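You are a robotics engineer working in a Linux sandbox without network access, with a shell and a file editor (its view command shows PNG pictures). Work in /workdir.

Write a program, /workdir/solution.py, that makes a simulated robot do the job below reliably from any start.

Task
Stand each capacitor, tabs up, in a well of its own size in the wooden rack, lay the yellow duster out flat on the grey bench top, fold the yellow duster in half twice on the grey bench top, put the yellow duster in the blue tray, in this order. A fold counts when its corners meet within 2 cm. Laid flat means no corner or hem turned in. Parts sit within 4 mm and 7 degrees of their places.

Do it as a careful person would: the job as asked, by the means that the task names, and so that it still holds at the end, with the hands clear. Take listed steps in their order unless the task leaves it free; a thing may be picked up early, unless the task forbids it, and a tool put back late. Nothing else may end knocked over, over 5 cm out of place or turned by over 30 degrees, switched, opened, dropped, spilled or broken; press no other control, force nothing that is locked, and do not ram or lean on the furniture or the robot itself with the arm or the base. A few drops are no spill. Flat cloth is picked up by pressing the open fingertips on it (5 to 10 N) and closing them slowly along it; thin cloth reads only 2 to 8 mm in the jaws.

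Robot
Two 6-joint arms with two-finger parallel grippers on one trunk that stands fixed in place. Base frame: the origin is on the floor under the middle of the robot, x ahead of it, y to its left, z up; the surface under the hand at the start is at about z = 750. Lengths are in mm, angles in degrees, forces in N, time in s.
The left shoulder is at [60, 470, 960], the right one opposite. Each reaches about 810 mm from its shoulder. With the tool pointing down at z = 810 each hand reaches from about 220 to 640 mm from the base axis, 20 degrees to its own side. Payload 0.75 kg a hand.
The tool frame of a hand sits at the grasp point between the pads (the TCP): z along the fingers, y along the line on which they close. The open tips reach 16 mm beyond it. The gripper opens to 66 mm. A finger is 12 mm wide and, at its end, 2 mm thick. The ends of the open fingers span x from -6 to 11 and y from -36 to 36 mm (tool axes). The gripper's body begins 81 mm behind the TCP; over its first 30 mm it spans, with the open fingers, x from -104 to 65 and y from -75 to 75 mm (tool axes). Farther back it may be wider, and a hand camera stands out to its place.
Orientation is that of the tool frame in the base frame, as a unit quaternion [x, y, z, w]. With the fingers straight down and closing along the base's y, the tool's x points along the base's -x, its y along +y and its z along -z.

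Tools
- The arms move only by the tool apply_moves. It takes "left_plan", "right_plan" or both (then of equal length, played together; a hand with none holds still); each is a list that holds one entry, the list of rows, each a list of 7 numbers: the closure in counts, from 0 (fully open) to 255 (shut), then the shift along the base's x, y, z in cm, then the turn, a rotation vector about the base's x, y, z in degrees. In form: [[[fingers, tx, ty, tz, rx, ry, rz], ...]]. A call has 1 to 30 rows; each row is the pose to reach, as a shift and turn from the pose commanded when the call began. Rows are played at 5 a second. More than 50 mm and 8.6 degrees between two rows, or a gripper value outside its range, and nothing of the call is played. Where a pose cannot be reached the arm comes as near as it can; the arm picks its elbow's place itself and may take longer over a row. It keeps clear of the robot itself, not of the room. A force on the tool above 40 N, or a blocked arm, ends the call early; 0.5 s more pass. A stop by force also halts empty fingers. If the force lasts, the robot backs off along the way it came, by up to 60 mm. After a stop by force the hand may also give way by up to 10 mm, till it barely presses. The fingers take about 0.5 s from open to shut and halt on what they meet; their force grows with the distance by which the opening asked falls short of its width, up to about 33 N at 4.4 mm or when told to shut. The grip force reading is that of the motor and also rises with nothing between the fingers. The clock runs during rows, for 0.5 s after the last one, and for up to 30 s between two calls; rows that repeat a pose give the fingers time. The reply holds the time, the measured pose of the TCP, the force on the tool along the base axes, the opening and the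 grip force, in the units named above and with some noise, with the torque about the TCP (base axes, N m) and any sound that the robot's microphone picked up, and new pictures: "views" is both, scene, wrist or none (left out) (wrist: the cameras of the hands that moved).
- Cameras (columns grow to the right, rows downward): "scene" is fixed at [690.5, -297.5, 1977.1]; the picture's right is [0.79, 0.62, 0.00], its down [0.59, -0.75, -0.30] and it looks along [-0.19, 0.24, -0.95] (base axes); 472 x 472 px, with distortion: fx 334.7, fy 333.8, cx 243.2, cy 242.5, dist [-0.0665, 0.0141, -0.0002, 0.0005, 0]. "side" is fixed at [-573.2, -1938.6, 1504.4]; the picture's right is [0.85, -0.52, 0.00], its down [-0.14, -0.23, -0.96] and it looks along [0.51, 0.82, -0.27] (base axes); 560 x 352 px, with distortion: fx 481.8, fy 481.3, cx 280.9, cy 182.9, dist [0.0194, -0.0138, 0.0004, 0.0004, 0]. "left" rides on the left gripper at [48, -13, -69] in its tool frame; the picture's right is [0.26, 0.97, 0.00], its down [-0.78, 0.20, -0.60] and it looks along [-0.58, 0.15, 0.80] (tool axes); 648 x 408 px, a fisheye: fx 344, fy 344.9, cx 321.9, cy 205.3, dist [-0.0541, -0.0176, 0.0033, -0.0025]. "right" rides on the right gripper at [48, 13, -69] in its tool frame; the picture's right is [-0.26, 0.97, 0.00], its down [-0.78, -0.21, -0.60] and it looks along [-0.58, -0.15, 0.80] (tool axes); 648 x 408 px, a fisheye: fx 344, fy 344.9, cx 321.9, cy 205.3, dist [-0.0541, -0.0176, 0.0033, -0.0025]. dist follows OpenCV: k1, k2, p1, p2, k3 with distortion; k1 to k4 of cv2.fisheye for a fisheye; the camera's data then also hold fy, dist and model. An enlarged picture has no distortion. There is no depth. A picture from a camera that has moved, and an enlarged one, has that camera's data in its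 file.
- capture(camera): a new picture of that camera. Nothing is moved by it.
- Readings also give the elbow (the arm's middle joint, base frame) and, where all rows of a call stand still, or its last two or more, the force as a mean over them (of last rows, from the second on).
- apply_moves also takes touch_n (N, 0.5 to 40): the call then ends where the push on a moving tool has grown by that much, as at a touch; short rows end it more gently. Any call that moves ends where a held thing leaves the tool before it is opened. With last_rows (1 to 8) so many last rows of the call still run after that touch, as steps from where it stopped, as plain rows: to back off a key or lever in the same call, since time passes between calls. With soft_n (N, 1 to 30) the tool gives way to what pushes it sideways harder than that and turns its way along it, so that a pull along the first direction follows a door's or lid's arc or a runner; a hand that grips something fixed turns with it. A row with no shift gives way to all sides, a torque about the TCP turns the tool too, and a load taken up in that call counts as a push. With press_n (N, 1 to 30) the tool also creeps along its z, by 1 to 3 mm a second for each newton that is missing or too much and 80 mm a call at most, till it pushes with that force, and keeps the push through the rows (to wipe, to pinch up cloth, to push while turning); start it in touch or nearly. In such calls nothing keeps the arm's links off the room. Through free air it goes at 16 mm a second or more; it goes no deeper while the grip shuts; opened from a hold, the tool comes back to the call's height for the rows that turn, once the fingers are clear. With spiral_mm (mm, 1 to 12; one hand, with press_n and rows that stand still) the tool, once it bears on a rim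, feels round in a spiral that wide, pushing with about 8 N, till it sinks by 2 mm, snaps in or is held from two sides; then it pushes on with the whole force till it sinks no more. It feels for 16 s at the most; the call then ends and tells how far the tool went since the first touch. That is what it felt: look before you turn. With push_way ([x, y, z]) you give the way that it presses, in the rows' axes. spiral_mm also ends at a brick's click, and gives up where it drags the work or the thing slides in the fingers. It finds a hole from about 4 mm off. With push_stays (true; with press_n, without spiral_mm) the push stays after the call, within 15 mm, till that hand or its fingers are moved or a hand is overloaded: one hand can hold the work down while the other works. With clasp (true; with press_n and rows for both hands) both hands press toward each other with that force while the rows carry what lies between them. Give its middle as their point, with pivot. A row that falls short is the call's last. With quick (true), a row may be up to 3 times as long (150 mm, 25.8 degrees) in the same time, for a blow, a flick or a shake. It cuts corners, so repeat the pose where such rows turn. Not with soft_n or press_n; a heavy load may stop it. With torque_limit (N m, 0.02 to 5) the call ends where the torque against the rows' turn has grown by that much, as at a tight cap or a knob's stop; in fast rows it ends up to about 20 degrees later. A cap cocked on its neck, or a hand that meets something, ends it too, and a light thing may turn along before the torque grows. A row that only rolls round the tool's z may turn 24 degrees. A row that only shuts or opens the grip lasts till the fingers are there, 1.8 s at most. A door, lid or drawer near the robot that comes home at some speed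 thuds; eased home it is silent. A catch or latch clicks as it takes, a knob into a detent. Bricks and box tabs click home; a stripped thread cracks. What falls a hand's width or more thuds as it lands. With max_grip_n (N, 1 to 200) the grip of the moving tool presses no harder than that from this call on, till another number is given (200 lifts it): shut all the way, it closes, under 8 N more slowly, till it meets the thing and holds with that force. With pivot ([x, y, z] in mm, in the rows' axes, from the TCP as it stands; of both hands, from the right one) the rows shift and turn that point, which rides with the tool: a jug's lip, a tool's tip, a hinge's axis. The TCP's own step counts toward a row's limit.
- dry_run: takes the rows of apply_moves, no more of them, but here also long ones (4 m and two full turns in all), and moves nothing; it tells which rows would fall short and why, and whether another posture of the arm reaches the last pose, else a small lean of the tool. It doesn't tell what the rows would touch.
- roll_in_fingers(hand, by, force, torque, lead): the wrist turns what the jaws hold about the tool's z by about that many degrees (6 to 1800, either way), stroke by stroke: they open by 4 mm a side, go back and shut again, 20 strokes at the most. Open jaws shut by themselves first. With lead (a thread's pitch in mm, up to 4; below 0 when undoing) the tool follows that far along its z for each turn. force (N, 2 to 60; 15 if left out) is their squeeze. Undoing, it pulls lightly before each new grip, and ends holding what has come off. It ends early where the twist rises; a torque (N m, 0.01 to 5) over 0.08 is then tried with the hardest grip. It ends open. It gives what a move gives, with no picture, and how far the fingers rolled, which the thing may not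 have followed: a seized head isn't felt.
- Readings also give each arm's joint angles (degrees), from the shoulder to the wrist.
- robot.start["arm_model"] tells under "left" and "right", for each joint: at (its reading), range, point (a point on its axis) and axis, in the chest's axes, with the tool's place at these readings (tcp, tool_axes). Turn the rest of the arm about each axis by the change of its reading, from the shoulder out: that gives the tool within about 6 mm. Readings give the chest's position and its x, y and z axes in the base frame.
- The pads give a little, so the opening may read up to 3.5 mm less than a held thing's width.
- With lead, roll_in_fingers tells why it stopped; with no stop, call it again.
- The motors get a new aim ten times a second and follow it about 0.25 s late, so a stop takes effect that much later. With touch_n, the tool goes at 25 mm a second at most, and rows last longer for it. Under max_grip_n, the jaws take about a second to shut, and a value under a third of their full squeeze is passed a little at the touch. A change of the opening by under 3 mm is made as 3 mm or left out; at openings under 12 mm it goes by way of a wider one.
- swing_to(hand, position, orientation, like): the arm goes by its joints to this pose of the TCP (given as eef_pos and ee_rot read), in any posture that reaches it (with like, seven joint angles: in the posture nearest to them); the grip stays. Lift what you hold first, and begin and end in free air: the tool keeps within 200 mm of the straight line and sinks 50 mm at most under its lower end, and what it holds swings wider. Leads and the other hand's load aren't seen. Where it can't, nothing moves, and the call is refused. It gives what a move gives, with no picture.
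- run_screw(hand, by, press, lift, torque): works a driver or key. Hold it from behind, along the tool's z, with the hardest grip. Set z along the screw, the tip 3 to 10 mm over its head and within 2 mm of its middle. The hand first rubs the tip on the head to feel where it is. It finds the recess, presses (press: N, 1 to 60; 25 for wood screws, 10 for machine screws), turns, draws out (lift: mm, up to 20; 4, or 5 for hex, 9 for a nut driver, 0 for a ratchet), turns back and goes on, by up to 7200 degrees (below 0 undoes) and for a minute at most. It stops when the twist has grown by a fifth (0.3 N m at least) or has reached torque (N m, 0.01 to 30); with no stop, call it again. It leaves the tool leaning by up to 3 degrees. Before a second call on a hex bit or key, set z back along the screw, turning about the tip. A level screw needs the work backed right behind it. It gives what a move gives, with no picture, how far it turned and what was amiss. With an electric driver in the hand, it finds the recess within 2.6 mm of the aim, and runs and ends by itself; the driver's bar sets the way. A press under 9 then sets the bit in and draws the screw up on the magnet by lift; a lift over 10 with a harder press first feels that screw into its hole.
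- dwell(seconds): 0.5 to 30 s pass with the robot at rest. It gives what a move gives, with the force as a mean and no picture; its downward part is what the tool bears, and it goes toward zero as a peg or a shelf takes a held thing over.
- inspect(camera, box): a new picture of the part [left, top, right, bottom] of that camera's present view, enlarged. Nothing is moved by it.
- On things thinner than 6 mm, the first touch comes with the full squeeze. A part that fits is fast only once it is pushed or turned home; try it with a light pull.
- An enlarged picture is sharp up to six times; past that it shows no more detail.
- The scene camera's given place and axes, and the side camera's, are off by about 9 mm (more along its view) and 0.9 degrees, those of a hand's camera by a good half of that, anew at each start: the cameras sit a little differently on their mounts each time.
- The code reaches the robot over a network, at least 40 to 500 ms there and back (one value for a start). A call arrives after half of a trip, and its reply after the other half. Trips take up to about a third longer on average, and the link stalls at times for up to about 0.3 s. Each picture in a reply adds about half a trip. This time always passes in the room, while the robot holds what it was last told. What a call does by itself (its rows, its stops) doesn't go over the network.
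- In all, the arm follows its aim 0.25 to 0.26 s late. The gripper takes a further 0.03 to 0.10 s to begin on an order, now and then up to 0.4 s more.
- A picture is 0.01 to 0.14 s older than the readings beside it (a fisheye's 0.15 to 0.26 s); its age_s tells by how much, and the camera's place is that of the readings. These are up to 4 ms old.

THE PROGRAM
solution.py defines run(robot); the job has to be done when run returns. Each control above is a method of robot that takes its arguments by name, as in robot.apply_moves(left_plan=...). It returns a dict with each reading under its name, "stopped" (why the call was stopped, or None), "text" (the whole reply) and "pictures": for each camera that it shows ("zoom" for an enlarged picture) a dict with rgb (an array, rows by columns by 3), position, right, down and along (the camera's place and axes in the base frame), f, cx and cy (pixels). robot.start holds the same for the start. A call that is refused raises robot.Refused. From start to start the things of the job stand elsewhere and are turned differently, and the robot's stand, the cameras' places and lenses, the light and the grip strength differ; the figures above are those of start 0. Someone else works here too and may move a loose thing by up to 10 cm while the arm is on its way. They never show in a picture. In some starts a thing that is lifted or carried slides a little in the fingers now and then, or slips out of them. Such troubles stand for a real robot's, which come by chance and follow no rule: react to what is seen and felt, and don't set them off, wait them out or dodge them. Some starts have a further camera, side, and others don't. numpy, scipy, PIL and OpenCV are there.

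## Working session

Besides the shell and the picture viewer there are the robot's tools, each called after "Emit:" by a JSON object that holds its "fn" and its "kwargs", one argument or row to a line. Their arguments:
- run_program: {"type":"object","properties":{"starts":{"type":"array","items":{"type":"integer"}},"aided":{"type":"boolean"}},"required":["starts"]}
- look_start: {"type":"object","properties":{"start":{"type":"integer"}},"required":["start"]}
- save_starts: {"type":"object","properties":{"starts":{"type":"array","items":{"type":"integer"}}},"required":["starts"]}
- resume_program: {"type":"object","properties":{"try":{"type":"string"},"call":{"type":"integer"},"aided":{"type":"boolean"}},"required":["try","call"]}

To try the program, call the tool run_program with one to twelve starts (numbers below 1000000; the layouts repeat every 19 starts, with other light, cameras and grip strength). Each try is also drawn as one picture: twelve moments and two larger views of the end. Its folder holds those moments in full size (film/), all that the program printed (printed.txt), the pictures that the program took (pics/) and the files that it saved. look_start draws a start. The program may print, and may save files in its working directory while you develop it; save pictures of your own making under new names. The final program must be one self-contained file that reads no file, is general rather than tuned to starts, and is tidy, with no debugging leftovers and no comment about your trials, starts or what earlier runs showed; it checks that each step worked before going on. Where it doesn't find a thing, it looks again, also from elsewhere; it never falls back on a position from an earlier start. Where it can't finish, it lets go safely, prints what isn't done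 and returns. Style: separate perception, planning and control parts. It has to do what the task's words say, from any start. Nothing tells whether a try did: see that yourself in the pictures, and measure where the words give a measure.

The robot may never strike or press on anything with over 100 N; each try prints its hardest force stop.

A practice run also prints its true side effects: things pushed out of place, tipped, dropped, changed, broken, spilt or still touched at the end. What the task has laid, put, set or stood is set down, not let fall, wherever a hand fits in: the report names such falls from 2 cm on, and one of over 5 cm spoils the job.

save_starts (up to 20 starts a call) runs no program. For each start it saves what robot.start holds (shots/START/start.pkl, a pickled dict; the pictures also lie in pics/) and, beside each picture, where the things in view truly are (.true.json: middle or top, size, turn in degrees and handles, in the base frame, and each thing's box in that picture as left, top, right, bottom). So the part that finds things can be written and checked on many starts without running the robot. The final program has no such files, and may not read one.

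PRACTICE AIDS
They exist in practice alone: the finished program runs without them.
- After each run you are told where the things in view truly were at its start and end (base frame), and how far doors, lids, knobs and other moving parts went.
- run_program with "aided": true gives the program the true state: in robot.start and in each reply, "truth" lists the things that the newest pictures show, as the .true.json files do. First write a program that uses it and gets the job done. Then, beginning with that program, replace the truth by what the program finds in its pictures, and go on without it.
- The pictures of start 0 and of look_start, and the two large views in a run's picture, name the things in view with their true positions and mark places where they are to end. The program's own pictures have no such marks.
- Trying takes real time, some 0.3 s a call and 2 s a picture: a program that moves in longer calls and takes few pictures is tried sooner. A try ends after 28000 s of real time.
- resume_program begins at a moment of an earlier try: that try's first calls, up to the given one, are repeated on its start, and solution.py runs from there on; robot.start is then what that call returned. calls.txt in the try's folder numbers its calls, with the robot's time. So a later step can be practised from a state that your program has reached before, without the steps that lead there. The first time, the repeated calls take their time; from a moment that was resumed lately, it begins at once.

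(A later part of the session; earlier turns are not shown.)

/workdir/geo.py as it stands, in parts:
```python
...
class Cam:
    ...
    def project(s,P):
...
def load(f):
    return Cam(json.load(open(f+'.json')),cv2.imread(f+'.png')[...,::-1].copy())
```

```bash
cd /workdir
cat >> geo.py <<'EOF'

from scipy.optimize import least_squares
from scipy.ndimage import map_coordinates
WELLS=np.array([[x,y,r] for x,r in ((-87.5,12.8),(-33.5,15.3),(24.5,17.8),(86.5,20.3)) for y in (-22.5,35.5)])
def rack_edges(W=WELLS,n=40):
    P=[];N=[];K=[]
    a=np.arange(n)*2*np.pi/n; u=np.stack([np.cos(a),np.sin(a),0*a],1)
    for i,(x,y,r) in enumerate(W):
        P.append(np.array([x,y,0])+r*u);N.append(u);K+= [i]*n
    for s in(-1,1):
        t=np.linspace(-105,105,40);P.append(np.stack([t,0*t+s*65,0*t],1));N.append(np.tile([0,-s,0],(40,1)));K+=[8+(s>0)]*40
        t=np.linspace(-55,55,24);P.append(np.stack([0*t+s*115,t,0*t],1));N.append(np.tile([-s,0,0],(24,1)));K+=[10+(s>0)]*24
    return np.vstack(P),np.vstack(N).astype(float),np.array(K)
def template(res):
    V,U=np.meshgrid(np.arange(85,-85.1,-res),np.arange(-135,135.1,res),indexing='ij')
    t=((abs(U)<115)&(abs(V)<65)).astype(np.float32)
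    for x,y,r in WELLS: t[np.hypot(U-x,V-y)<r]=-0.3
    return t
def wood(rgb):
    f=rgb.astype(np.float32); return np.clip(f[...,0]-f[...,2],0,None)
def coarse(cam,c,yaw,span=50,dy=range(-8,9,2),res=2.):
    t=template(res);best=(-9,)
    w=wood(cam.rgb)
    for d in dy:
        a=np.radians(yaw+d);ex=np.array([np.cos(a),np.sin(a),0]);ey=np.array([-np.sin(a),np.cos(a),0])
        V,U=np.meshgrid(np.arange(85+span,-85.1-span,-res),np.arange(-135-span,135.1+span,res),indexing='ij')
        uv=cam.project(np.array([c[0],c[1],778])+U[...,None]*ex+V[...,None]*ey).astype(np.float32)
        im=cv2.remap(w,uv[...,0],uv[...,1],cv2.INTER_LINEAR)
        m=cv2.matchTemplate(im,t,cv2.TM_CCOEFF_NORMED);_,s,_,(i,j)=cv2.minMaxLoc(m)
        if s>best[0]: best=(s,np.array([c[0],c[1],778])+(i*res-span)*ex+(span-j*res)*ey,yaw+d)
    return best
def fit_rack(cam,c,yaw,ret=False):
    s,t,yw=coarse(cam,c,yaw)
    R=Rot.from_euler('z',yw,degrees=True).as_matrix()
    P,N,K=rack_edges()
    img=cv2.GaussianBlur(cam.rgb.astype(np.float32),(0,0),0.6); red=img[...,0]; w=img[...,0]-img[...,2]
    for rng in (8,6,4,2.5,1.5):
        X=P@R.T+t; uv=cam.project(X); n=cam.project(X+N@R.T*0.5)-uv
        tg=cam.project(X+np.cross(N,[0,0,1])@R.T*.5)-uv; sc=np.linalg.norm(n,axis=1)*2
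        nn=np.stack([tg[:,1],-tg[:,0]],1);nn/=np.linalg.norm(nn,axis=1)[:,None]; nn*=np.sign((nn*n).sum(1))[:,None]
        L=max(2.5,rng*np.median(sc)); k=np.arange(-L-1,L+1.01,.25)
        S=uv[:,None]+k[None,:,None]*nn[:,None]
        pr=map_coordinates(red,[S[...,1],S[...,0]],order=1,cval=np.nan);pw=map_coordinates(w,[S[...,1],S[...,0]],order=1,cval=np.nan)
        g=pr[:,8:]-pr[:,:-8]; ok=~np.isnan(g).any(1); g=np.nan_to_num(g); j=g.argmax(1); ii=np.arange(len(j))
        ok&=(j>0)&(j<g.shape[1]-1)&(g[ii,j]>15)&(pw[ii,j+8]>30)&((pw[ii,j]>8)|(K>=8))
        jj=np.clip(j,1,g.shape[1]-2);a,b,cc=g[ii,jj-1],g[ii,jj],g[ii,jj+1]
        off=k[jj+4]+.25*np.clip(.5*(a-cc)/(a-2*b+cc-1e-9),-1,1)
        E=uv+off[:,None]*nn
        if rng<4: ok&=K<8
        if ok.sum()<40: return None
        def res(x):
            return ((cam.project(P[ok]@(Rot.from_rotvec(x[:3]).as_matrix()@R).T+t+x[3:6])-E[ok])*nn[ok]).sum(1)+x[6]
        o=least_squares(res,np.zeros(7),loss='cauchy',f_scale=max(.3,rng/6))
        R=Rot.from_rotvec(o.x[:3]).as_matrix()@R;t=t+o.x[3:6]
    out=dict(R=R,t=t,n=int((abs(o.fun)<.5).sum()),med=np.median(abs(o.fun)),s=s,bias=o.x[6])
    if ret: out.update(E=E[ok],nn=nn[ok],idx=np.where(ok)[0])
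    return out
class Kin:
    def __init__(s,m,chest=(0,0,960)):
        J=[0,1,3,4,5,6]; s.J=J
        s.q0=np.radians(np.array(m['at'])[J]); s.pt=np.array(m['point'])[J]+chest; s.ax=np.array(m['axis'])[J]; s.ax/=np.linalg.norm(s.ax,axis=1)[:,None]
        s.p=np.array(m['tcp'])+chest; U,_,V=np.linalg.svd(np.array(m['tool_axes']).T); s.R=U@V
    def fk(s,q,jac=False):
        R=np.eye(3);t=np.zeros(3);A=[];Pt=[]
        for i in range(6):
            A.append(R@s.ax[i]);Pt.append(R@s.pt[i]+t)
            Q=Rot.from_rotvec(s.ax[i]*(q[i]-s.q0[i])).as_matrix()
            t=t+R@(s.pt[i]-Q@s.pt[i]);R=R@Q
        p=R@s.p+t
        if jac:
            A=np.array(A);Pt=np.array(Pt);return p,R@s.R,np.vstack([np.cross(A,p-Pt).T,A.T]),A,Pt
        return p,R@s.R
    def ik(s,p,R,q):
        q=np.array(q,float)
        for _ in range(30):
            p1,R1,J,_,_=s.fk(q,True); e=np.r_[p-p1,Rot.from_matrix(R@R1.T).as_rotvec()]
            q+=np.clip(np.linalg.lstsq(J,e,rcond=1e-6)[0],-.2,.2)
        return q
EOF
cat > an1.py <<'EOF'
from geo import *
import pickle,sys
np.set_printoptions(precision=1,suppress=True,linewidth=200,sign=' ')
for run,c,yaw in (('003_start0',(533,343),-85),('003_start12',(529,356),-83)):
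    st,log=pickle.load(open(f'runs/{run}/log.pkl','rb'))
    Rr=Rot.from_euler('z',yaw,degrees=True).as_matrix();tr=np.array([*c,778.])
    kin={h:Kin(st['arm_model'][h],st['chest position']) for h in('left','right')}
    for r in log[1:]:
        h=r['hand'];cam=Cam(r['pictures'][h]); f=fit_rack(cam,c,yaw)
        p=np.array(r[h+'_eef_pos']);q=np.radians(np.array(r[h+'_joint angles'])[kin[h].J])
        qc=kin[h].ik(*r['cmd'],q)
        s='%s %s fkerr %.1f dq %s'%(h[0],r['cmd'][0].astype(int),np.linalg.norm(kin[h].fk(q)[0]-p),np.degrees(q-qc))
        if f and f['n']>80:
            D=Rr@f['R'].T; pt=D@(p-f['t'])+tr
            s+=' n%3d %.2f b%.2f dp %s dr %s'%(f['n'],f['med'],f['bias'],pt-p,Rot.from_matrix(D).as_rotvec(degrees=True))
        print(s)
EOF
python3 an1.py
```

```text
l [ 330  340  950] fkerr 0.4 dq [ 0.  -0.7 -0.3  0.2  0.5 -0.2] n311 0.12 b-0.17 dp [-4.3  5.5  8.5] dr [ 2.9 -0.4 -1.4]
l [ 400  340  950] fkerr 0.8 dq [-0.1 -0.6  0.6  0.3 -0.1 -0.4] n281 0.14 b-0.12 dp [-4.7  4.9  8.4] dr [ 3.1 -0.2 -1.4]
l [ 470  340  950] fkerr 1.0 dq [-0.2 -0.4  0.8  0.4 -0.3 -0.5] n286 0.12 b-0.06 dp [-5.5  4.5  8.3] dr [ 3.2 -0.  -1.2]
l [ 540  340  950] fkerr 0.9 dq [-0.  -0.1  0.9  0.4 -0.5 -0.3] n298 0.13 b-0.01 dp [-5.8  3.7  8.4] dr [ 3.3  0.  -0.8]
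l [ 540  340  880] fkerr 0.5 dq [-0.  -0.4  0.3  0.4 -0.2 -0.4] n286 0.11 b0.07 dp [-6.2  3.5  8.2] dr [ 3.1 -0.  -1.3]
l [ 470  340  900] fkerr 0.8 dq [-0.4  1.5  0.   0.4 -0.  -0.6] n245 0.13 b-0.02 dp [-5.3  3.9  8.2] dr [ 3.1 -0.  -1.7]
l [ 470  250  920] fkerr 0.4 dq [-0.2 -0.3  0.8  0.2 -0.5 -0.4] n251 0.12 b-0.00 dp [-4.9  3.7  8.1] dr [ 2.9 -0.6 -1.2]
l [ 470  450  920] fkerr 0.6 dq [ 0.   1.5  0.   0.6  0.1 -0.3] n200 0.11 b-0.04 dp [-6.1  4.6  8.7] dr [ 3.2  0.7 -1.6]
l [ 470  450  920] fkerr 0.3 dq [-0.3  1.3  0.1  0.9  0.3 -0.8] n279 0.13 b-0.07 dp [-2.8  6.2  8.2] dr [ 3.4  0.5 -1.5]
l [ 470  250  920] fkerr 0.6 dq [ 0.2 -0.2  0.7 -0.5 -0.4  0.3] n291 0.13 b-0.06 dp [-6.  -0.8  8.4] dr [ 2.8 -0.4 -1.2]
l [ 500  250  920] fkerr 0.8 dq [ 0.7  0.1  0.2 -0.8  0.5  0.3] n306 0.14 b-0.03 dp [-4.9 -5.1  8.2] dr [ 2.7 -0.4 -1. ]
l [ 500  340  920] fkerr 0.3 dq [ 0.4  1.5  0.4 -0.4 -0.3  0.6] n288 0.14 b0.02 dp [-7.2 -0.4  8.5] dr [ 3.   0.  -1.3]
l [ 500  340  920] fkerr 0.5 dq [-0.2  1.4  0.4  0.7  0.2 -0.4] n304 0.14 b0.00 dp [-1.8  6.4  8. ] dr [ 3.2 -0.3 -1.4]
l [ 500  400  920] fkerr 0.3 dq [-0.3  2.1 -0.7  1.   1.1 -0.7] n316 0.13 b-0.04 dp [ 2.5  5.7  8.1] dr [ 3.3  0.1 -1.4]
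l [ 400  500  920] fkerr 0.7 dq [-0.1  1.2 -0.3  0.9  0.6 -0.7] n314 0.11 b-0.18 dp [-2.6  6.8  8.8] dr [ 3.3  1.  -1.8]
l [ 320  500  920] fkerr 0.4 dq [-0.4  1.  -0.6  0.9  0.8 -1.4] n315 0.12 b-0.19 dp [-4.8  7.3  8.3] dr [ 3.2  0.9 -1.8]
l [ 320  350  920] fkerr 0.3 dq [-0.3 -0.4  0.4  0.3  0.1 -0.2] n303 0.12 b-0.16 dp [-4.4  5.2  8.3] dr [ 2.8 -0.3 -1.8]
l [ 320  200  920] fkerr 0.4 dq [-0.  -0.4  0.6 -0.3 -0.   0. ] n319 0.13 b-0.17 dp [-4.2  1.8  9. ] dr [ 2.1 -1.1 -1.6]
l [ 420  150  920] fkerr 0.7 dq [ 0.6 -0.1  0.9 -0.8 -0.5  0.5] n311 0.12 b-0.13 dp [-5.5 -2.3  9. ] dr [ 2.2 -1.1 -1.1]
l [ 450  340  920] fkerr 0.5 dq [ 0.3  1.3  0.1 -0.1 -0.   0.5] n312 0.13 b-0.06 dp [-7.5  0.6  6.1] dr [ 2.7 -0.3 -1.8]
l [ 500  340  920] fkerr 0.4 dq [ 0.2 -0.3  0.9 -0.  -0.5  0.2] n259 0.14 b0.01 dp [-2.9  4.1  9.6] dr [ 3.4  0.1 -1. ]
l [ 480  340  920] fkerr 0.6 dq [-0.3  1.3  0.4  0.4 -0.5 -0.7] n238 0.12 b-0.02 dp [-3.4  0.1 12.4] dr [ 3.  -0.7 -1.1]
l [ 480  340  920] fkerr 0.6 dq [-0.   1.6  0.3  0.2 -0.1  0. ] n265 0.12 b-0.02 dp [-8.5  5.8  3.1] dr [ 3.   0.5 -2. ]
l [ 470  340  950] fkerr 0.7 dq [-0.2  1.2  1.2  0.3 -0.8 -0. ] n278 0.14 b-0.02 dp [-5.5  4.4  8.2] dr [ 3.2 -0.2 -1.3]
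l [  470   340  1050] fkerr 0.7 dq [-0.2  1.6  0.5  0.2 -0.4 -0. ] n306 0.11 b-0.09 dp [-5.9  5.   8.6] dr [ 3.3 -0.2 -0.3]
l [ 470  340  950] fkerr 0.5 dq [-0.1 -0.3 -0.1  0.2 -0.1  0.1] n292 0.12 b-0.05 dp [-5.9  4.4  8.1] dr [ 3.2 -0.2 -1.1]
l [  250   470  1050] fkerr 0.3 dq [ 0.3  0.5 -0.5  0.5 -0.   0.5] n180 0.13 b-0.25 dp [-7.4  7.3 10.3] dr [ 3.6  0.8 -0.3]
r [ 330    0  950] fkerr 0.2 dq [-0.8 -1.2  0.7  1.3  0.4 -0.4] n315 0.13 b-0.17 dp [-7.1  2.   8.8] dr [ 1.8 -1.9  2. ]
r [ 400    0  950] fkerr 0.2 dq [-0.4  1.8 -0.9  1.5  1.6 -0.9] n308 0.14 b-0.19 dp [-6.7  0.1  7.9] dr [ 1.4 -2.5  2.1]
r [ 400   50  900] fkerr 0.2 dq [-0.6 -0.6 -0.9  1.7  1.8 -1.1] n304 0.17 b-0.19 dp [-6.5 -2.1  7.2] dr [ 1.4 -2.7  1.7]
r [ 450   50  900] fkerr 0.4 dq [-0.2  0.3 -1.4  1.3  2.3 -0.4] n312 0.16 b-0.17 dp [-4.5 -3.5  6. ] dr [ 1.5 -2.7  1.5]
r [ 450  100  900] fkerr 0.6 dq [-0.6 -0.  -1.5  0.7  2.7 -0.2] n311 0.13 b-0.12 dp [-5.5 -5.7  4.4] dr [ 1.2 -3.1  0.8]
r [400 -50 900] fkerr 0.3 dq [-0.4  1.9 -1.3  1.8  1.9 -1. ] n293 0.17 b-0.18 dp [-3.1 -0.   6.4] dr [ 1.6 -2.3  2.1]
r [ 400 -150  900] fkerr 0.5 dq [-0.5  1.7 -1.8  1.5  2.8 -1. ]
r [ 500 -100  900] fkerr 0.4 dq [-0.4 -0.2 -1.1  1.   2.8 -0.4] n300 0.16 b-0.13 dp [-3.5 -3.8  6.8] dr [ 0.9 -2.6  1.6]
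r [ 550    0  900] fkerr 0.3 dq [-0.9  0.   0.   0.4  0.   0.9]
l [ 330  340  950] fkerr 0.5 dq [-0.2 -0.4 -0.1  0.1  0.3 -0.2] n313 0.13 b-0.16 dp [ 0.4 -2.4 -3.5] dr [-1.9 -0.   1.4]
l [ 400  340  950] fkerr 0.4 dq [-0.  -0.1  0.6  0.1 -0.1 -0.1] n307 0.14 b-0.07 dp [ 0.8 -1.8 -3.6] dr [-1.9 -0.3  1.3]
l [ 470  340  950] fkerr 0.3 dq [ 0.  -0.4  1.   0.1 -0.1 -0. ] n295 0.13 b-0.02 dp [ 1.2 -1.4 -3.6] dr [-1.9 -0.3  1.2]
l [ 540  340  950] fkerr 0.3 dq [-0.4 -0.3  1.2  0.1 -0.4 -0.3] n291 0.13 b0.02 dp [ 1.1 -1.2 -3.5] dr [-2.  -0.6  0.9]
l [ 540  340  880] fkerr 0.3 dq [-0.4 -0.2  0.1  0.1  0.1 -0.3] n276 0.11 b0.11 dp [ 1.6 -0.8 -3.5] dr [-1.9 -0.5  1.3]
l [ 470  340  900] fkerr 0.3 dq [-0.2  1.9 -0.5  0.1  0.6 -0.4] n252 0.14 b0.00 dp [ 1.3 -1.2 -3.4] dr [-1.8 -0.4  1.5]
l [ 470  250  920] fkerr 0.7 dq [-0.4  0.2  0.4  0.1 -0.2 -0.5] n233 0.13 b-0.02 dp [ 0.8 -1.4 -3.7] dr [-1.9 -0.   1.2]
l [ 470  450  920] fkerr 0.4 dq [ 0.   2.3 -0.9  0.1  0.5 -0. ] n246 0.13 b0.01 dp [ 1.8 -0.9 -3.6] dr [-1.7 -0.8  1.4]
l [ 470  450  920] fkerr 0.2 dq [-0.1  1.7 -0.2  0.4  0.2 -0.3] n275 0.13 b-0.04 dp [ 2.2 -2.6 -4. ] dr [-1.7 -1.   1.5]
l [ 470  250  920] fkerr 0.5 dq [ 0.  -0.   0.7 -0.3 -0.3 -0.2] n315 0.12 b-0.04 dp [-0.4 -0.5 -3.5] dr [-2.   0.2  1.3]
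l [ 500  250  920] fkerr 0.6 dq [ 0.3  0.1  0.5 -0.3  0.3 -0.2] n301 0.13 b-0.02 dp [-2.  -0.8 -3.4] dr [-2.2  0.2  1.2]
l [ 500  340  920] fkerr 0.6 dq [ 0.5  2.3 -0.6 -0.4  0.5  0.6] n293 0.14 b0.04 dp [-0.  -0.4 -3.5] dr [-1.9 -0.3  1.3]
l [ 500  340  920] fkerr 0.2 dq [-0.1  1.9  0.1  0.3 -0.  -0.2] n311 0.13 b0.04 dp [ 1.5 -2.5 -3.6] dr [-2.  -0.7  1.3]
l [ 500  400  920] fkerr 0.5 dq [-0.1  2.4 -0.8  0.5  0.5 -0.1] n295 0.14 b0.02 dp [ 1.2 -3.8 -3.8] dr [-2.  -1.   1.4]
l [ 400  500  920] fkerr 0.3 dq [ 0.   1.3 -0.7  0.5  0.7 -0.6] n311 0.12 b-0.15 dp [ 2.8 -2.8 -4.2] dr [-1.6 -1.3  1.6]
l [ 320  500  920] fkerr 0.3 dq [-0.1  1.5 -1.   0.6  0.7 -0.7] n313 0.13 b-0.17 dp [ 2.6 -3.  -3.7] dr [-1.5 -1.2  1.7]
l [ 320  350  920] fkerr 0.5 dq [-0.2 -0.8  0.7 -0.   0.  -0.5] n311 0.12 b-0.14 dp [ 0.4 -2.5 -3.7] dr [-1.8 -0.2  1.6]
l [ 320  200  920] fkerr 0.4 dq [ 0.2 -0.6  1.2 -0.4 -0.3  0.2] n312 0.13 b-0.17 dp [-0.8 -1.6 -4. ] dr [-1.6  0.6  1.5]
l [ 420  150  920] fkerr 0.5 dq [ 0.4 -0.7  1.9 -0.5 -0.7  0.1] n314 0.12 b-0.13 dp [-1.5 -0.6 -3.1] dr [-1.9  0.7  1.2]
l [ 450  340  920] fkerr 0.7 dq [ 0.2  1.6 -0.3 -0.3 -0.   0.6] n313 0.14 b-0.04 dp [ 1.8  0.1 -2.7] dr [-1.9 -0.2  1.5]
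l [ 500  340  920] fkerr 0.7 dq [-0.1 -0.5  1.4 -0.1 -0.8 -0. ] n265 0.14 b0.01 dp [ 0.2 -1.5 -4.4] dr [-1.9 -0.4  1.1]
l [ 480  340  920] fkerr 0.2 dq [-0.3  1.8  0.   0.4 -0.3 -0.5] n255 0.16 b0.03 dp [-0.7  0.1 -5.1] dr [-2.  -0.2  1.1]
l [ 480  340  920] fkerr 0.2 dq [ 0.1  1.6  0.2 -0.3 -0.2  0.3] n253 0.13 b0.01 dp [ 3.5 -1.5 -2. ] dr [-1.6 -0.6  1.8]
l [ 470  340  950] fkerr 0.4 dq [-0.1  1.7  0.5  0.1 -0.1 -0.1] n287 0.15 b-0.03 dp [ 0.9 -1.3 -3.7] dr [-1.9 -0.4  1.2]
l [  470   340  1050] fkerr 0.4 dq [ 0.1  1.8  0.1  0.1  0.1 -0. ] n315 0.12 b-0.06 dp [ 0.4 -1.6 -3.7] dr [-1.9 -0.4  0.7]
l [ 470  340  950] fkerr 0.4 dq [ 0.2  0.3 -0.7  0.1  0.2  0.1] n296 0.12 b-0.03 dp [ 1.  -1.6 -3.7] dr [-1.9 -0.4  1.2]
l [  250   470  1050] fkerr 0.3 dq [ 0.4  0.7 -0.7  0.1  0.   0.4] n228 0.13 b-0.21 dp [ 2.4 -3.2 -1.8] dr [-1.8 -0.7  0.7]
r [ 330    0  950] fkerr 0.1 dq [-0.6 -0.4 -0.6  1.2  1.1 -0.2] n309 0.12 b-0.16 dp [ 4.9 -0.4 -5.7] dr [ 0.  -0.2  0.2]
r [ 400    0  950] fkerr 0.4 dq [-0.2  1.8 -0.5  1.4  1.3 -1. ] n309 0.15 b-0.19 dp [ 4.7  1.5 -4.9] dr [ 0.1 -0.2  0.1]
r [ 400   50  900] fkerr 0.7 dq [-0.8 -0.9  0.4  2.1  1.2 -2.1] n302 0.15 b-0.17 dp [ 3.6  2.4 -3.9] dr [ 0.2 -0.2  0.1]
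r [ 450   50  900] fkerr 0.8 dq [-0.5 -0.3  0.   1.5  1.8 -1.1] n307 0.15 b-0.18 dp [ 2.4  2.2 -2.8] dr [ 0.3  0.1  0.3]
r [ 450  100  900] fkerr 0.8 dq [-0.7 -0.  -1.3  0.7  2.7  0. ] n301 0.14 b-0.14 dp [ 2.4  3.3 -1.9] dr [ 0.4 -0.   0.3]
r [400 -50 900] fkerr 0.3 dq [-0.8  2.  -1.2  2.   2.  -1.7] n316 0.13 b-0.13 dp [ 1.   0.4 -4.1] dr [ 0.3  0.1  0.1]
r [ 400 -150  900] fkerr 0.4 dq [-0.6  2.1 -2.1  1.5  3.1 -1.3] n309 0.14 b-0.12 dp [ 0.   0.6 -4.2] dr [ 0.4  0.2  0. ]
r [ 500 -100  900] fkerr 0.4 dq [-0.5  0.4 -1.7  1.1  3.1 -0.3] n303 0.14 b-0.15 dp [ 1.2  0.9 -2.7] dr [ 0.5  0.3  0.1]
r [ 550    0  900] fkerr 0.7 dq [-1.   0.   0.   0.7  0.  -0. ] n301 0.16 b-0.20 dp [-1.2  0.8 -5. ] dr [ 0.1  0.5  0. ]
```

```bash
cd /workdir && cat > an2.py <<'EOF'
from geo import *
import pickle,sys
np.set_printoptions(precision=2,suppress=True,linewidth=200,sign=' ')
D=[]
for run,c,yaw in (('003_start0',(533,343),-85),('003_start12',(529,356),-83)):
    st,log=pickle.load(open(f'runs/{run}/log.pkl','rb'))
    for r in log[1:]:
        h=r['hand'];cam=Cam(r['pictures'][h]); f=fit_rack(cam,c,yaw,True)
        if f and f['n']>80:
            cam.rgb=None; D.append((run,h,cam,f,{k:v for k,v in r.items() if k!='pictures'}))
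pickle.dump(D,open('cal.pkl','wb'))
W=WELLS.copy()
for it in range(3):
    # eliminate poses
    H=np.zeros((24,24));b=np.zeros(24)
    for run,h,cam,f,r in D:
        def res(x):
            P,N,K=rack_edges(W+x[7:].reshape(8,3))
            return ((cam.project(P[f['idx']]@(Rot.from_rotvec(x[:3]/100).as_matrix()@f['R']).T+f['t']+x[3:6])-f['E'])*f['nn']).sum(1)+x[6]
        x=np.zeros(31);r0=res(x);J=np.stack([(res(x+1e-3*np.eye(31)[i])-r0)/1e-3 for i in range(31)],1)
        w=1/(1+((r0+f['bias'])/.4)**2);J*=np.sqrt(w)[:,None];r0=r0*np.sqrt(w)
        Q=np.linalg.qr(J[:,:7])[0];Jm=J[:,7:]-Q@(Q.T@J[:,7:]);H+=Jm.T@Jm;b+=Jm.T@r0
    W=W-np.linalg.solve(H+np.eye(24)*20,b).reshape(8,3)
print(W)
EOF
python3 an2.py
```

```text
[[-87.55 -22.47  12.85]
 [-87.5   35.48  12.81]
 [-33.49 -22.49  15.35]
 [-33.48  35.47  15.3 ]
 [ 24.5  -22.5   17.83]
 [ 24.52  35.45  17.81]
 [ 86.49 -22.43  20.34]
 [ 86.51  35.48  20.27]]
```

```bash
cd /workdir && cat > an3.py <<'EOF'
from geo import *
import pickle,sys
np.set_printoptions(precision=2,suppress=True,linewidth=200,sign=' ')
D=pickle.load(open('cal.pkl','rb'))
def rv(v): return Rot.from_rotvec(np.radians(v)).as_matrix()
for run,c,yaw in (('003_start0',(533,343),-85),('003_start12',(529,356),-83)):
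  st,_=pickle.load(open(f'runs/{run}/log.pkl','rb'))
  for hand in ('left',):
    kin=Kin(st['arm_model'][hand],st['chest position'])
    S=[d for d in D if d[0]==run and d[1]==hand]
    pre=[]
    for _,h,cam,f,r in S:
        q=np.radians(np.array(r[h+'_joint angles'])[kin.J]);p,R,J,A,Pt=kin.fk(q,True)
        # gravity torque proxies
        m=[(0.5*(Pt[1]+Pt[2]),1.3),(0.5*(Pt[2]+Pt[4]),1.2),(Pt[4],.6),(Pt[5]+R[:,2]*0,1.0)]
        first=[0,0,1,2,3,3]
        tau=np.array([sum(np.cross((c_-Pt[i])/1000,[0,0,-9.81*mm])@A[i] for c_,mm in m[first[i]:]) for i in range(6)])
        pre.append((p,R,J,tau,cam,f,np.array(r[h+'_eef_pos']),Rot.from_quat(r[h+'_ee_rot']).as_matrix()))
    def res(x,use):
        x=x*use;out=[]
        Rr=rv([0,0,yaw+x[0]]);tr=np.array([*c,778.])+x[1:4]
        for p,R,J,tau,cam,f,pm,Rm in pre:
            dq=np.radians(x[4:10]+x[16:22]*tau); d=J@dq
            Dr=Rot.from_rotvec(d[3:]).as_matrix()
            Rc=Dr@Rm@rv(x[13:16])@Rm.T@cam.R; pc=Dr@(cam.p-pm+Rm@x[10:13])+pm+d[:3]
            Rc=rv(x[22:25])@Rc; pc=rv(x[22:25])@(pc-[60,470,900])+[60,470,900]
            # rack pose in camera: measured vs model
            Rm_=cam.R.T@f['R'];tm=cam.R.T@(f['t']-cam.p)
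            out.append(np.r_[Rc@tm+pc-tr,3*Rot.from_matrix(Rc@Rm_@Rr.T).as_rotvec(degrees=True)])
        return np.r_[np.ravel(out),x*.01]
    for name,idx in (('off+he',list(range(0,16))),('+grav',list(range(22))),('+base',list(range(16))+[22,23]),('all',list(range(24)))):
        use=np.zeros(25);use[idx]=1;use[4]=0
        o=least_squares(res,np.zeros(25),args=(use,));e=o.fun[:-25].reshape(-1,6)
        x=o.x*use
        print(run,name,'rms',np.sqrt((e**2).mean(0))/[1,1,1,3,3,3]);print('   rack',x[:4],'off',x[4:10],'he',x[10:16],'g',x[16:22],'base',x[22:])
    print(pre[2][3])
EOF
python3 an3.py
```

```text
003_start0 off+he rms [ 0.19  0.18  0.29  0.12  0.11  0.04]
   rack [  0.72   3.55  10.23   2.07] off [ 0.    0.16 -0.51 -3.1   0.82 -0.3 ] he [ 4.17  3.17 -9.22 -0.22  0.4  -0.72] g [ 0.  0.  0.  0.  0.  0.] base [ 0.  0.  0.]
003_start0 +grav rms [ 0.14  0.16  0.23  0.13  0.11  0.05]
   rack [  0.71   4.02  10.     1.66] off [ 0.    0.38 -0.26 -3.08  0.89 -1.11] he [ 4.    2.39 -8.89 -0.24  0.38 -1.52] g [ 0.   -0.01 -0.07  0.15 -0.02  0.  ] base [ 0.  0.  0.]
003_start0 +base rms [ 0.14  0.15  0.22  0.03  0.06  0.03]
   rack [  0.69   3.03  10.47   1.35] off [-0.   -0.86 -0.39 -3.13  1.03 -2.82] he [ 4.4   1.06 -8.7  -0.17  0.13 -3.24] g [ 0. -0. -0. -0.  0. -0.] base [ 0.26  0.97  0.  ]
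003_start0 all rms [ 0.14  0.15  0.18  0.04  0.06  0.03]
   rack [  0.69   3.11  10.36   2.31] off [ 0.   -0.83 -0.17 -3.12  1.11 -3.31] he [ 4.28  0.58 -9.31 -0.18  0.13 -3.73] g [ 0.   -0.   -0.05 -0.04 -0.15  0.  ] base [ 0.25  0.95  0.  ]
[ 0.   10.95  6.21 -0.01 -0.    0.  ]
003_start12 off+he rms [ 0.2   0.23  0.23  0.05  0.09  0.03]
   rack [-0.57  1.57 -4.71  0.17] off [ 0.   -0.08  0.01  1.96 -0.82  2.21] he [-1.43  3.06  3.94 -0.14 -0.05  2.11] g [ 0.  0.  0.  0.  0.  0.] base [ 0.  0.  0.]
003_start12 +grav rms [ 0.2   0.22  0.22  0.06  0.09  0.03]
   rack [-0.57  1.48 -4.67  1.16] off [-0.   -0.15  0.13  1.96 -0.78  1.93] he [-1.47  2.84  3.3  -0.14 -0.05  1.84] g [-0.    0.   -0.02 -0.1  -0.11  0.  ] base [ 0.  0.  0.]
003_start12 +base rms [ 0.18  0.16  0.24  0.04  0.08  0.03]
   rack [-0.56  1.61 -4.8   0.54] off [-0.    0.33 -0.08  1.93 -0.8   6.69] he [-0.98  6.4   3.75 -0.23  0.03  6.58] g [-0.  0.  0.  0. -0.  0.] base [-0.22 -0.32  0.  ]
003_start12 all rms [ 0.18  0.16  0.23  0.05  0.07  0.03]
   rack [-0.56  1.68 -4.85  1.06] off [ 0.    0.37  0.01  1.94 -0.76  7.13] he [-0.95  6.74  3.35 -0.23  0.03  7.01] g [ 0.   -0.   -0.02 -0.04 -0.09  0.  ] base [-0.22 -0.34  0.  ]
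[ 0.   10.93  6.21 -0.   -0.01  0.  ]
```

```bash
cd /workdir
cat > solution.py <<'EOF'
import numpy as np, time, pickle
from scipy.spatial.transform import Rotation as Rot
exec(open('/workdir/geo.py').read()) if False else None
DOWN=np.diag([-1.,1,-1])
class Kin:
    def __init__(s,m,chest=(0,0,960)):
        J=[0,1,3,4,5,6]; s.J=J
        s.q0=np.radians(np.array(m['at'])[J]); s.pt=np.array(m['point'])[J]+chest; s.ax=np.array(m['axis'])[J]; s.ax/=np.linalg.norm(s.ax,axis=1)[:,None]
        s.p=np.array(m['tcp'])+chest; U,_,V=np.linalg.svd(np.array(m['tool_axes']).T); s.R=U@V
    def fk(s,q,jac=False):
        R=np.eye(3);t=np.zeros(3);A=[];Pt=[]
        for i in range(6):
            A.append(R@s.ax[i]);Pt.append(R@s.pt[i]+t)
            Q=Rot.from_rotvec(s.ax[i]*(q[i]-s.q0[i])).as_matrix()
            t=t+R@(s.pt[i]-Q@s.pt[i]);R=R@Q
        p=R@s.p+t
        if jac:
            A=np.array(A);Pt=np.array(Pt);return p,R@s.R,np.vstack([np.cross(A,p-Pt).T,A.T]),A,Pt
        return p,R@s.R
    def ik(s,p,R,q):
        q=np.array(q,float)
        for _ in range(12):
            p1,R1,J,_,_=s.fk(q,True); e=np.r_[p-p1,Rot.from_matrix(R@R1.T).as_rotvec()]
            q+=np.clip(np.linalg.lstsq(J,e,rcond=1e-6)[0],-.2,.2)
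        return q
def ori(yaw=0,pitch=0,roll=0):
    return (Rot.from_euler('z',yaw,degrees=True)*Rot.from_euler('y',-pitch,degrees=True)*Rot.from_euler('x',roll,degrees=True)).as_matrix()@DOWN
log=[]
def run(robot):
    kin={h:Kin(robot.start['arm_model'][h],robot.start['chest position']) for h in('left','right')}
    cmd={h:(np.array(robot.start[h+'_eef_pos']),Rot.from_quat(robot.start[h+'_ee_rot']).as_matrix()) for h in('left','right')}
    def rec(r,h,tag):
        r.pop('truth',None); r['hand']=h; r['cmd']=cmd[h]; r['tag']=tag; log.append(r); return r
    def move(h,p,R,g=0,views='none',hold=0,tag='',step=30):
        p0,R0=cmd[h]; d=np.array(p)-p0; w=Rot.from_matrix(R@R0.T).as_rotvec(degrees=True)
        n=int(max(np.linalg.norm(d)/step,np.linalg.norm(w)/7))+1
        rows=[[g,*(d*k/n/10),*(w*k/n)] for k in range(1,n+1)]
        rows+=[rows[-1]]*hold
        r=robot.apply_moves(**{h+'_plan':[[list(map(float,x)) for x in rows]]},views=views)
        cmd[h]=(np.array(p,float),R)
        return rec(r,h,tag)
    h='left'
    r=robot.swing_to(hand=h,position=[500,300,900],orientation=[0,1,0,0]); cmd[h]=(np.array([500,300,900.]),DOWN); rec(r,h,'swing'); print(r['text'])
    for d in (.5,.5,1,2,4,8): rec(robot.dwell(seconds=d),h,'dwell')
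    q0=kin[h].ik(*cmd[h],np.radians(np.array(r[h+'_joint angles'])[kin[h].J]))
    for a in list(np.arange(.25,3.01,.25))+list(np.arange(2.75,-3.01,-.25))+list(np.arange(-2.75,0.01,.25)):
        move(h,*kin[h].fk(q0+np.radians(a)*np.array([.6,1,-1,1,1,1])),tag='ramp',hold=1)
    for k in range(3):
        for z in (1000,950,900,860,900): 
            move(h,[500,300,z],DOWN,tag='z',step=15)
    move(h,[500,300,1000],DOWN,tag='up',step=15)
    for d in (.5,.5,1,2,4,8): rec(robot.dwell(seconds=d),h,'dwell')
    move('right',[430,-250,900],ori(0),tag='f')
    move('left',[560,150,900],ori(-90),tag='f')
    for h in ('left','right'):
        for g in (0,64,128,192,255):
            move(h,*cmd[h],g=g,hold=3,views='wrist',tag='finger')
        move(h,*cmd[h],g=128,hold=3)
        rec(robot.inspect(camera=h,box=[170,60,470,360]),h,'zoom')
        move(h,*cmd[h],g=255,hold=3)
        rec(robot.inspect(camera=h,box=[250,80,400,230]),h,'zoom')
    pickle.dump((robot.start,log),open('log.pkl','wb'))
EOF
```

```text
(no output)
```

Emit:
{"fn": "run_program", "kwargs": {
  "starts": [0],
  "aided": true
}}

```text
start 0: the program ran to its end; ended at 186 s after 97 calls; force stops 0; side effects: none; picture: runs/004_start0/film.png
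truly, at the start (base frame, mm): wooden capacitor rack middle [533.0, 343.0, 764.0], turned -85.0 degrees; blue capacitor middle [297.0, 382.0, 782.0], turned -116.0 degrees; blue capacitor middle [471.0, 536.0, 782.0], turned -70.0 degrees; white capacitor middle [423.0, 314.0, 785.0], turned -107.0 degrees; white capacitor middle [318.0, 495.0, 785.0], turned -59.0 degrees; silver capacitor middle [326.0, 596.0, 789.0], turned -101.0 degrees; silver capacitor middle [404.0, 402.0, 789.0], turned -102.0 degrees; black capacitor middle [403.0, 473.0, 793.0], turned -70.0 degrees; black capacitor middle [328.0, 293.0, 793.0], turned -62.0 degrees; yellow duster middle [431.0, 66.0, 768.0], its own corners [[517.0, 90.0, 751.0], [569.0, 37.0, 763.0], [298.0, 75.0, 752.0], [399.0, 164.0, 751.0]], 26% lying open; grey bench top top [600.0, 115.0, 750.0], turned 90.0 degrees; duster tray top [450.0, -250.0, 754.0], turned -90.0 degrees; blue tray middle [450.0, -250.0, 765.0], turned -90.0 degrees
truly, at the end (base frame, mm): wooden capacitor rack middle [533.0, 343.0, 764.0], turned -85.0 degrees; blue capacitor middle [297.0, 382.0, 782.0], turned -116.0 degrees; blue capacitor middle [471.0, 536.0, 782.0], turned -70.0 degrees; white capacitor middle [423.0, 314.0, 785.0], turned -107.0 degrees; white capacitor middle [318.0, 495.0, 785.0], turned -59.0 degrees; silver capacitor middle [326.0, 596.0, 789.0], turned -101.0 degrees; silver capacitor middle [404.0, 402.0, 789.0], turned -102.0 degrees; black capacitor middle [403.0, 473.0, 793.0], turned -70.0 degrees; black capacitor middle [328.0, 293.0, 793.0], turned -62.0 degrees; yellow duster middle [431.0, 66.0, 768.0], its own corners [[517.0, 90.0, 751.0], [569.0, 37.0, 763.0], [298.0, 75.0, 752.0], [399.0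, 164.0, 751.0]], 26% lying open; grey bench top top [600.0, 115.0, 750.0], turned 90.0 degrees; duster tray top [450.0, -250.0, 754.0], turned -90.0 degrees; blue tray middle [450.0, -250.0, 765.0], turned -90.0 degrees; leaflet middle [790.0, 363.0, 883.0], turned -83.0 degrees
t: 1.8
left_eef_pos: [493.7, 300.9, 893.7]
left_ee_rot: [0.001, 1.0, 0.003, -0.011]
left_wrist_force: [-12.7, 4.4, -1.0]
left_wrist_torque: [0.1, 0.27, 0.05]
left_gripper_width: 66.0
left_gripper_force: 0.0
left_joint angles: [21.2, 27.1, 0.0, 83.7, 0.2, 70.5, 21.0]
left_elbow: [237.1, 401.0, 1199.8]
right_eef_pos: [353.9, 1.7, 965.0]
right_ee_rot: [0.0, 1.0, -0.006, -0.004]
right_wrist_force: [0.1, 1.1, 0.0]
right_wrist_torque: [-0.04, 0.02, -0.02]
right_gripper_width: 66.0
right_gripper_force: 0.2
right_joint angles: [58.1, 48.0, 0.0, 32.7, 0.1, 100.2, 58.0]
right_elbow: [198.9, -246.9, 1116.8]
chest position: [-0.2, -0.0, 960.1]
chest axes: [[1.0, 0.0, 0.0], [0.0, 1.0, 0.0], [0.0, 0.0, 1.0]]
```

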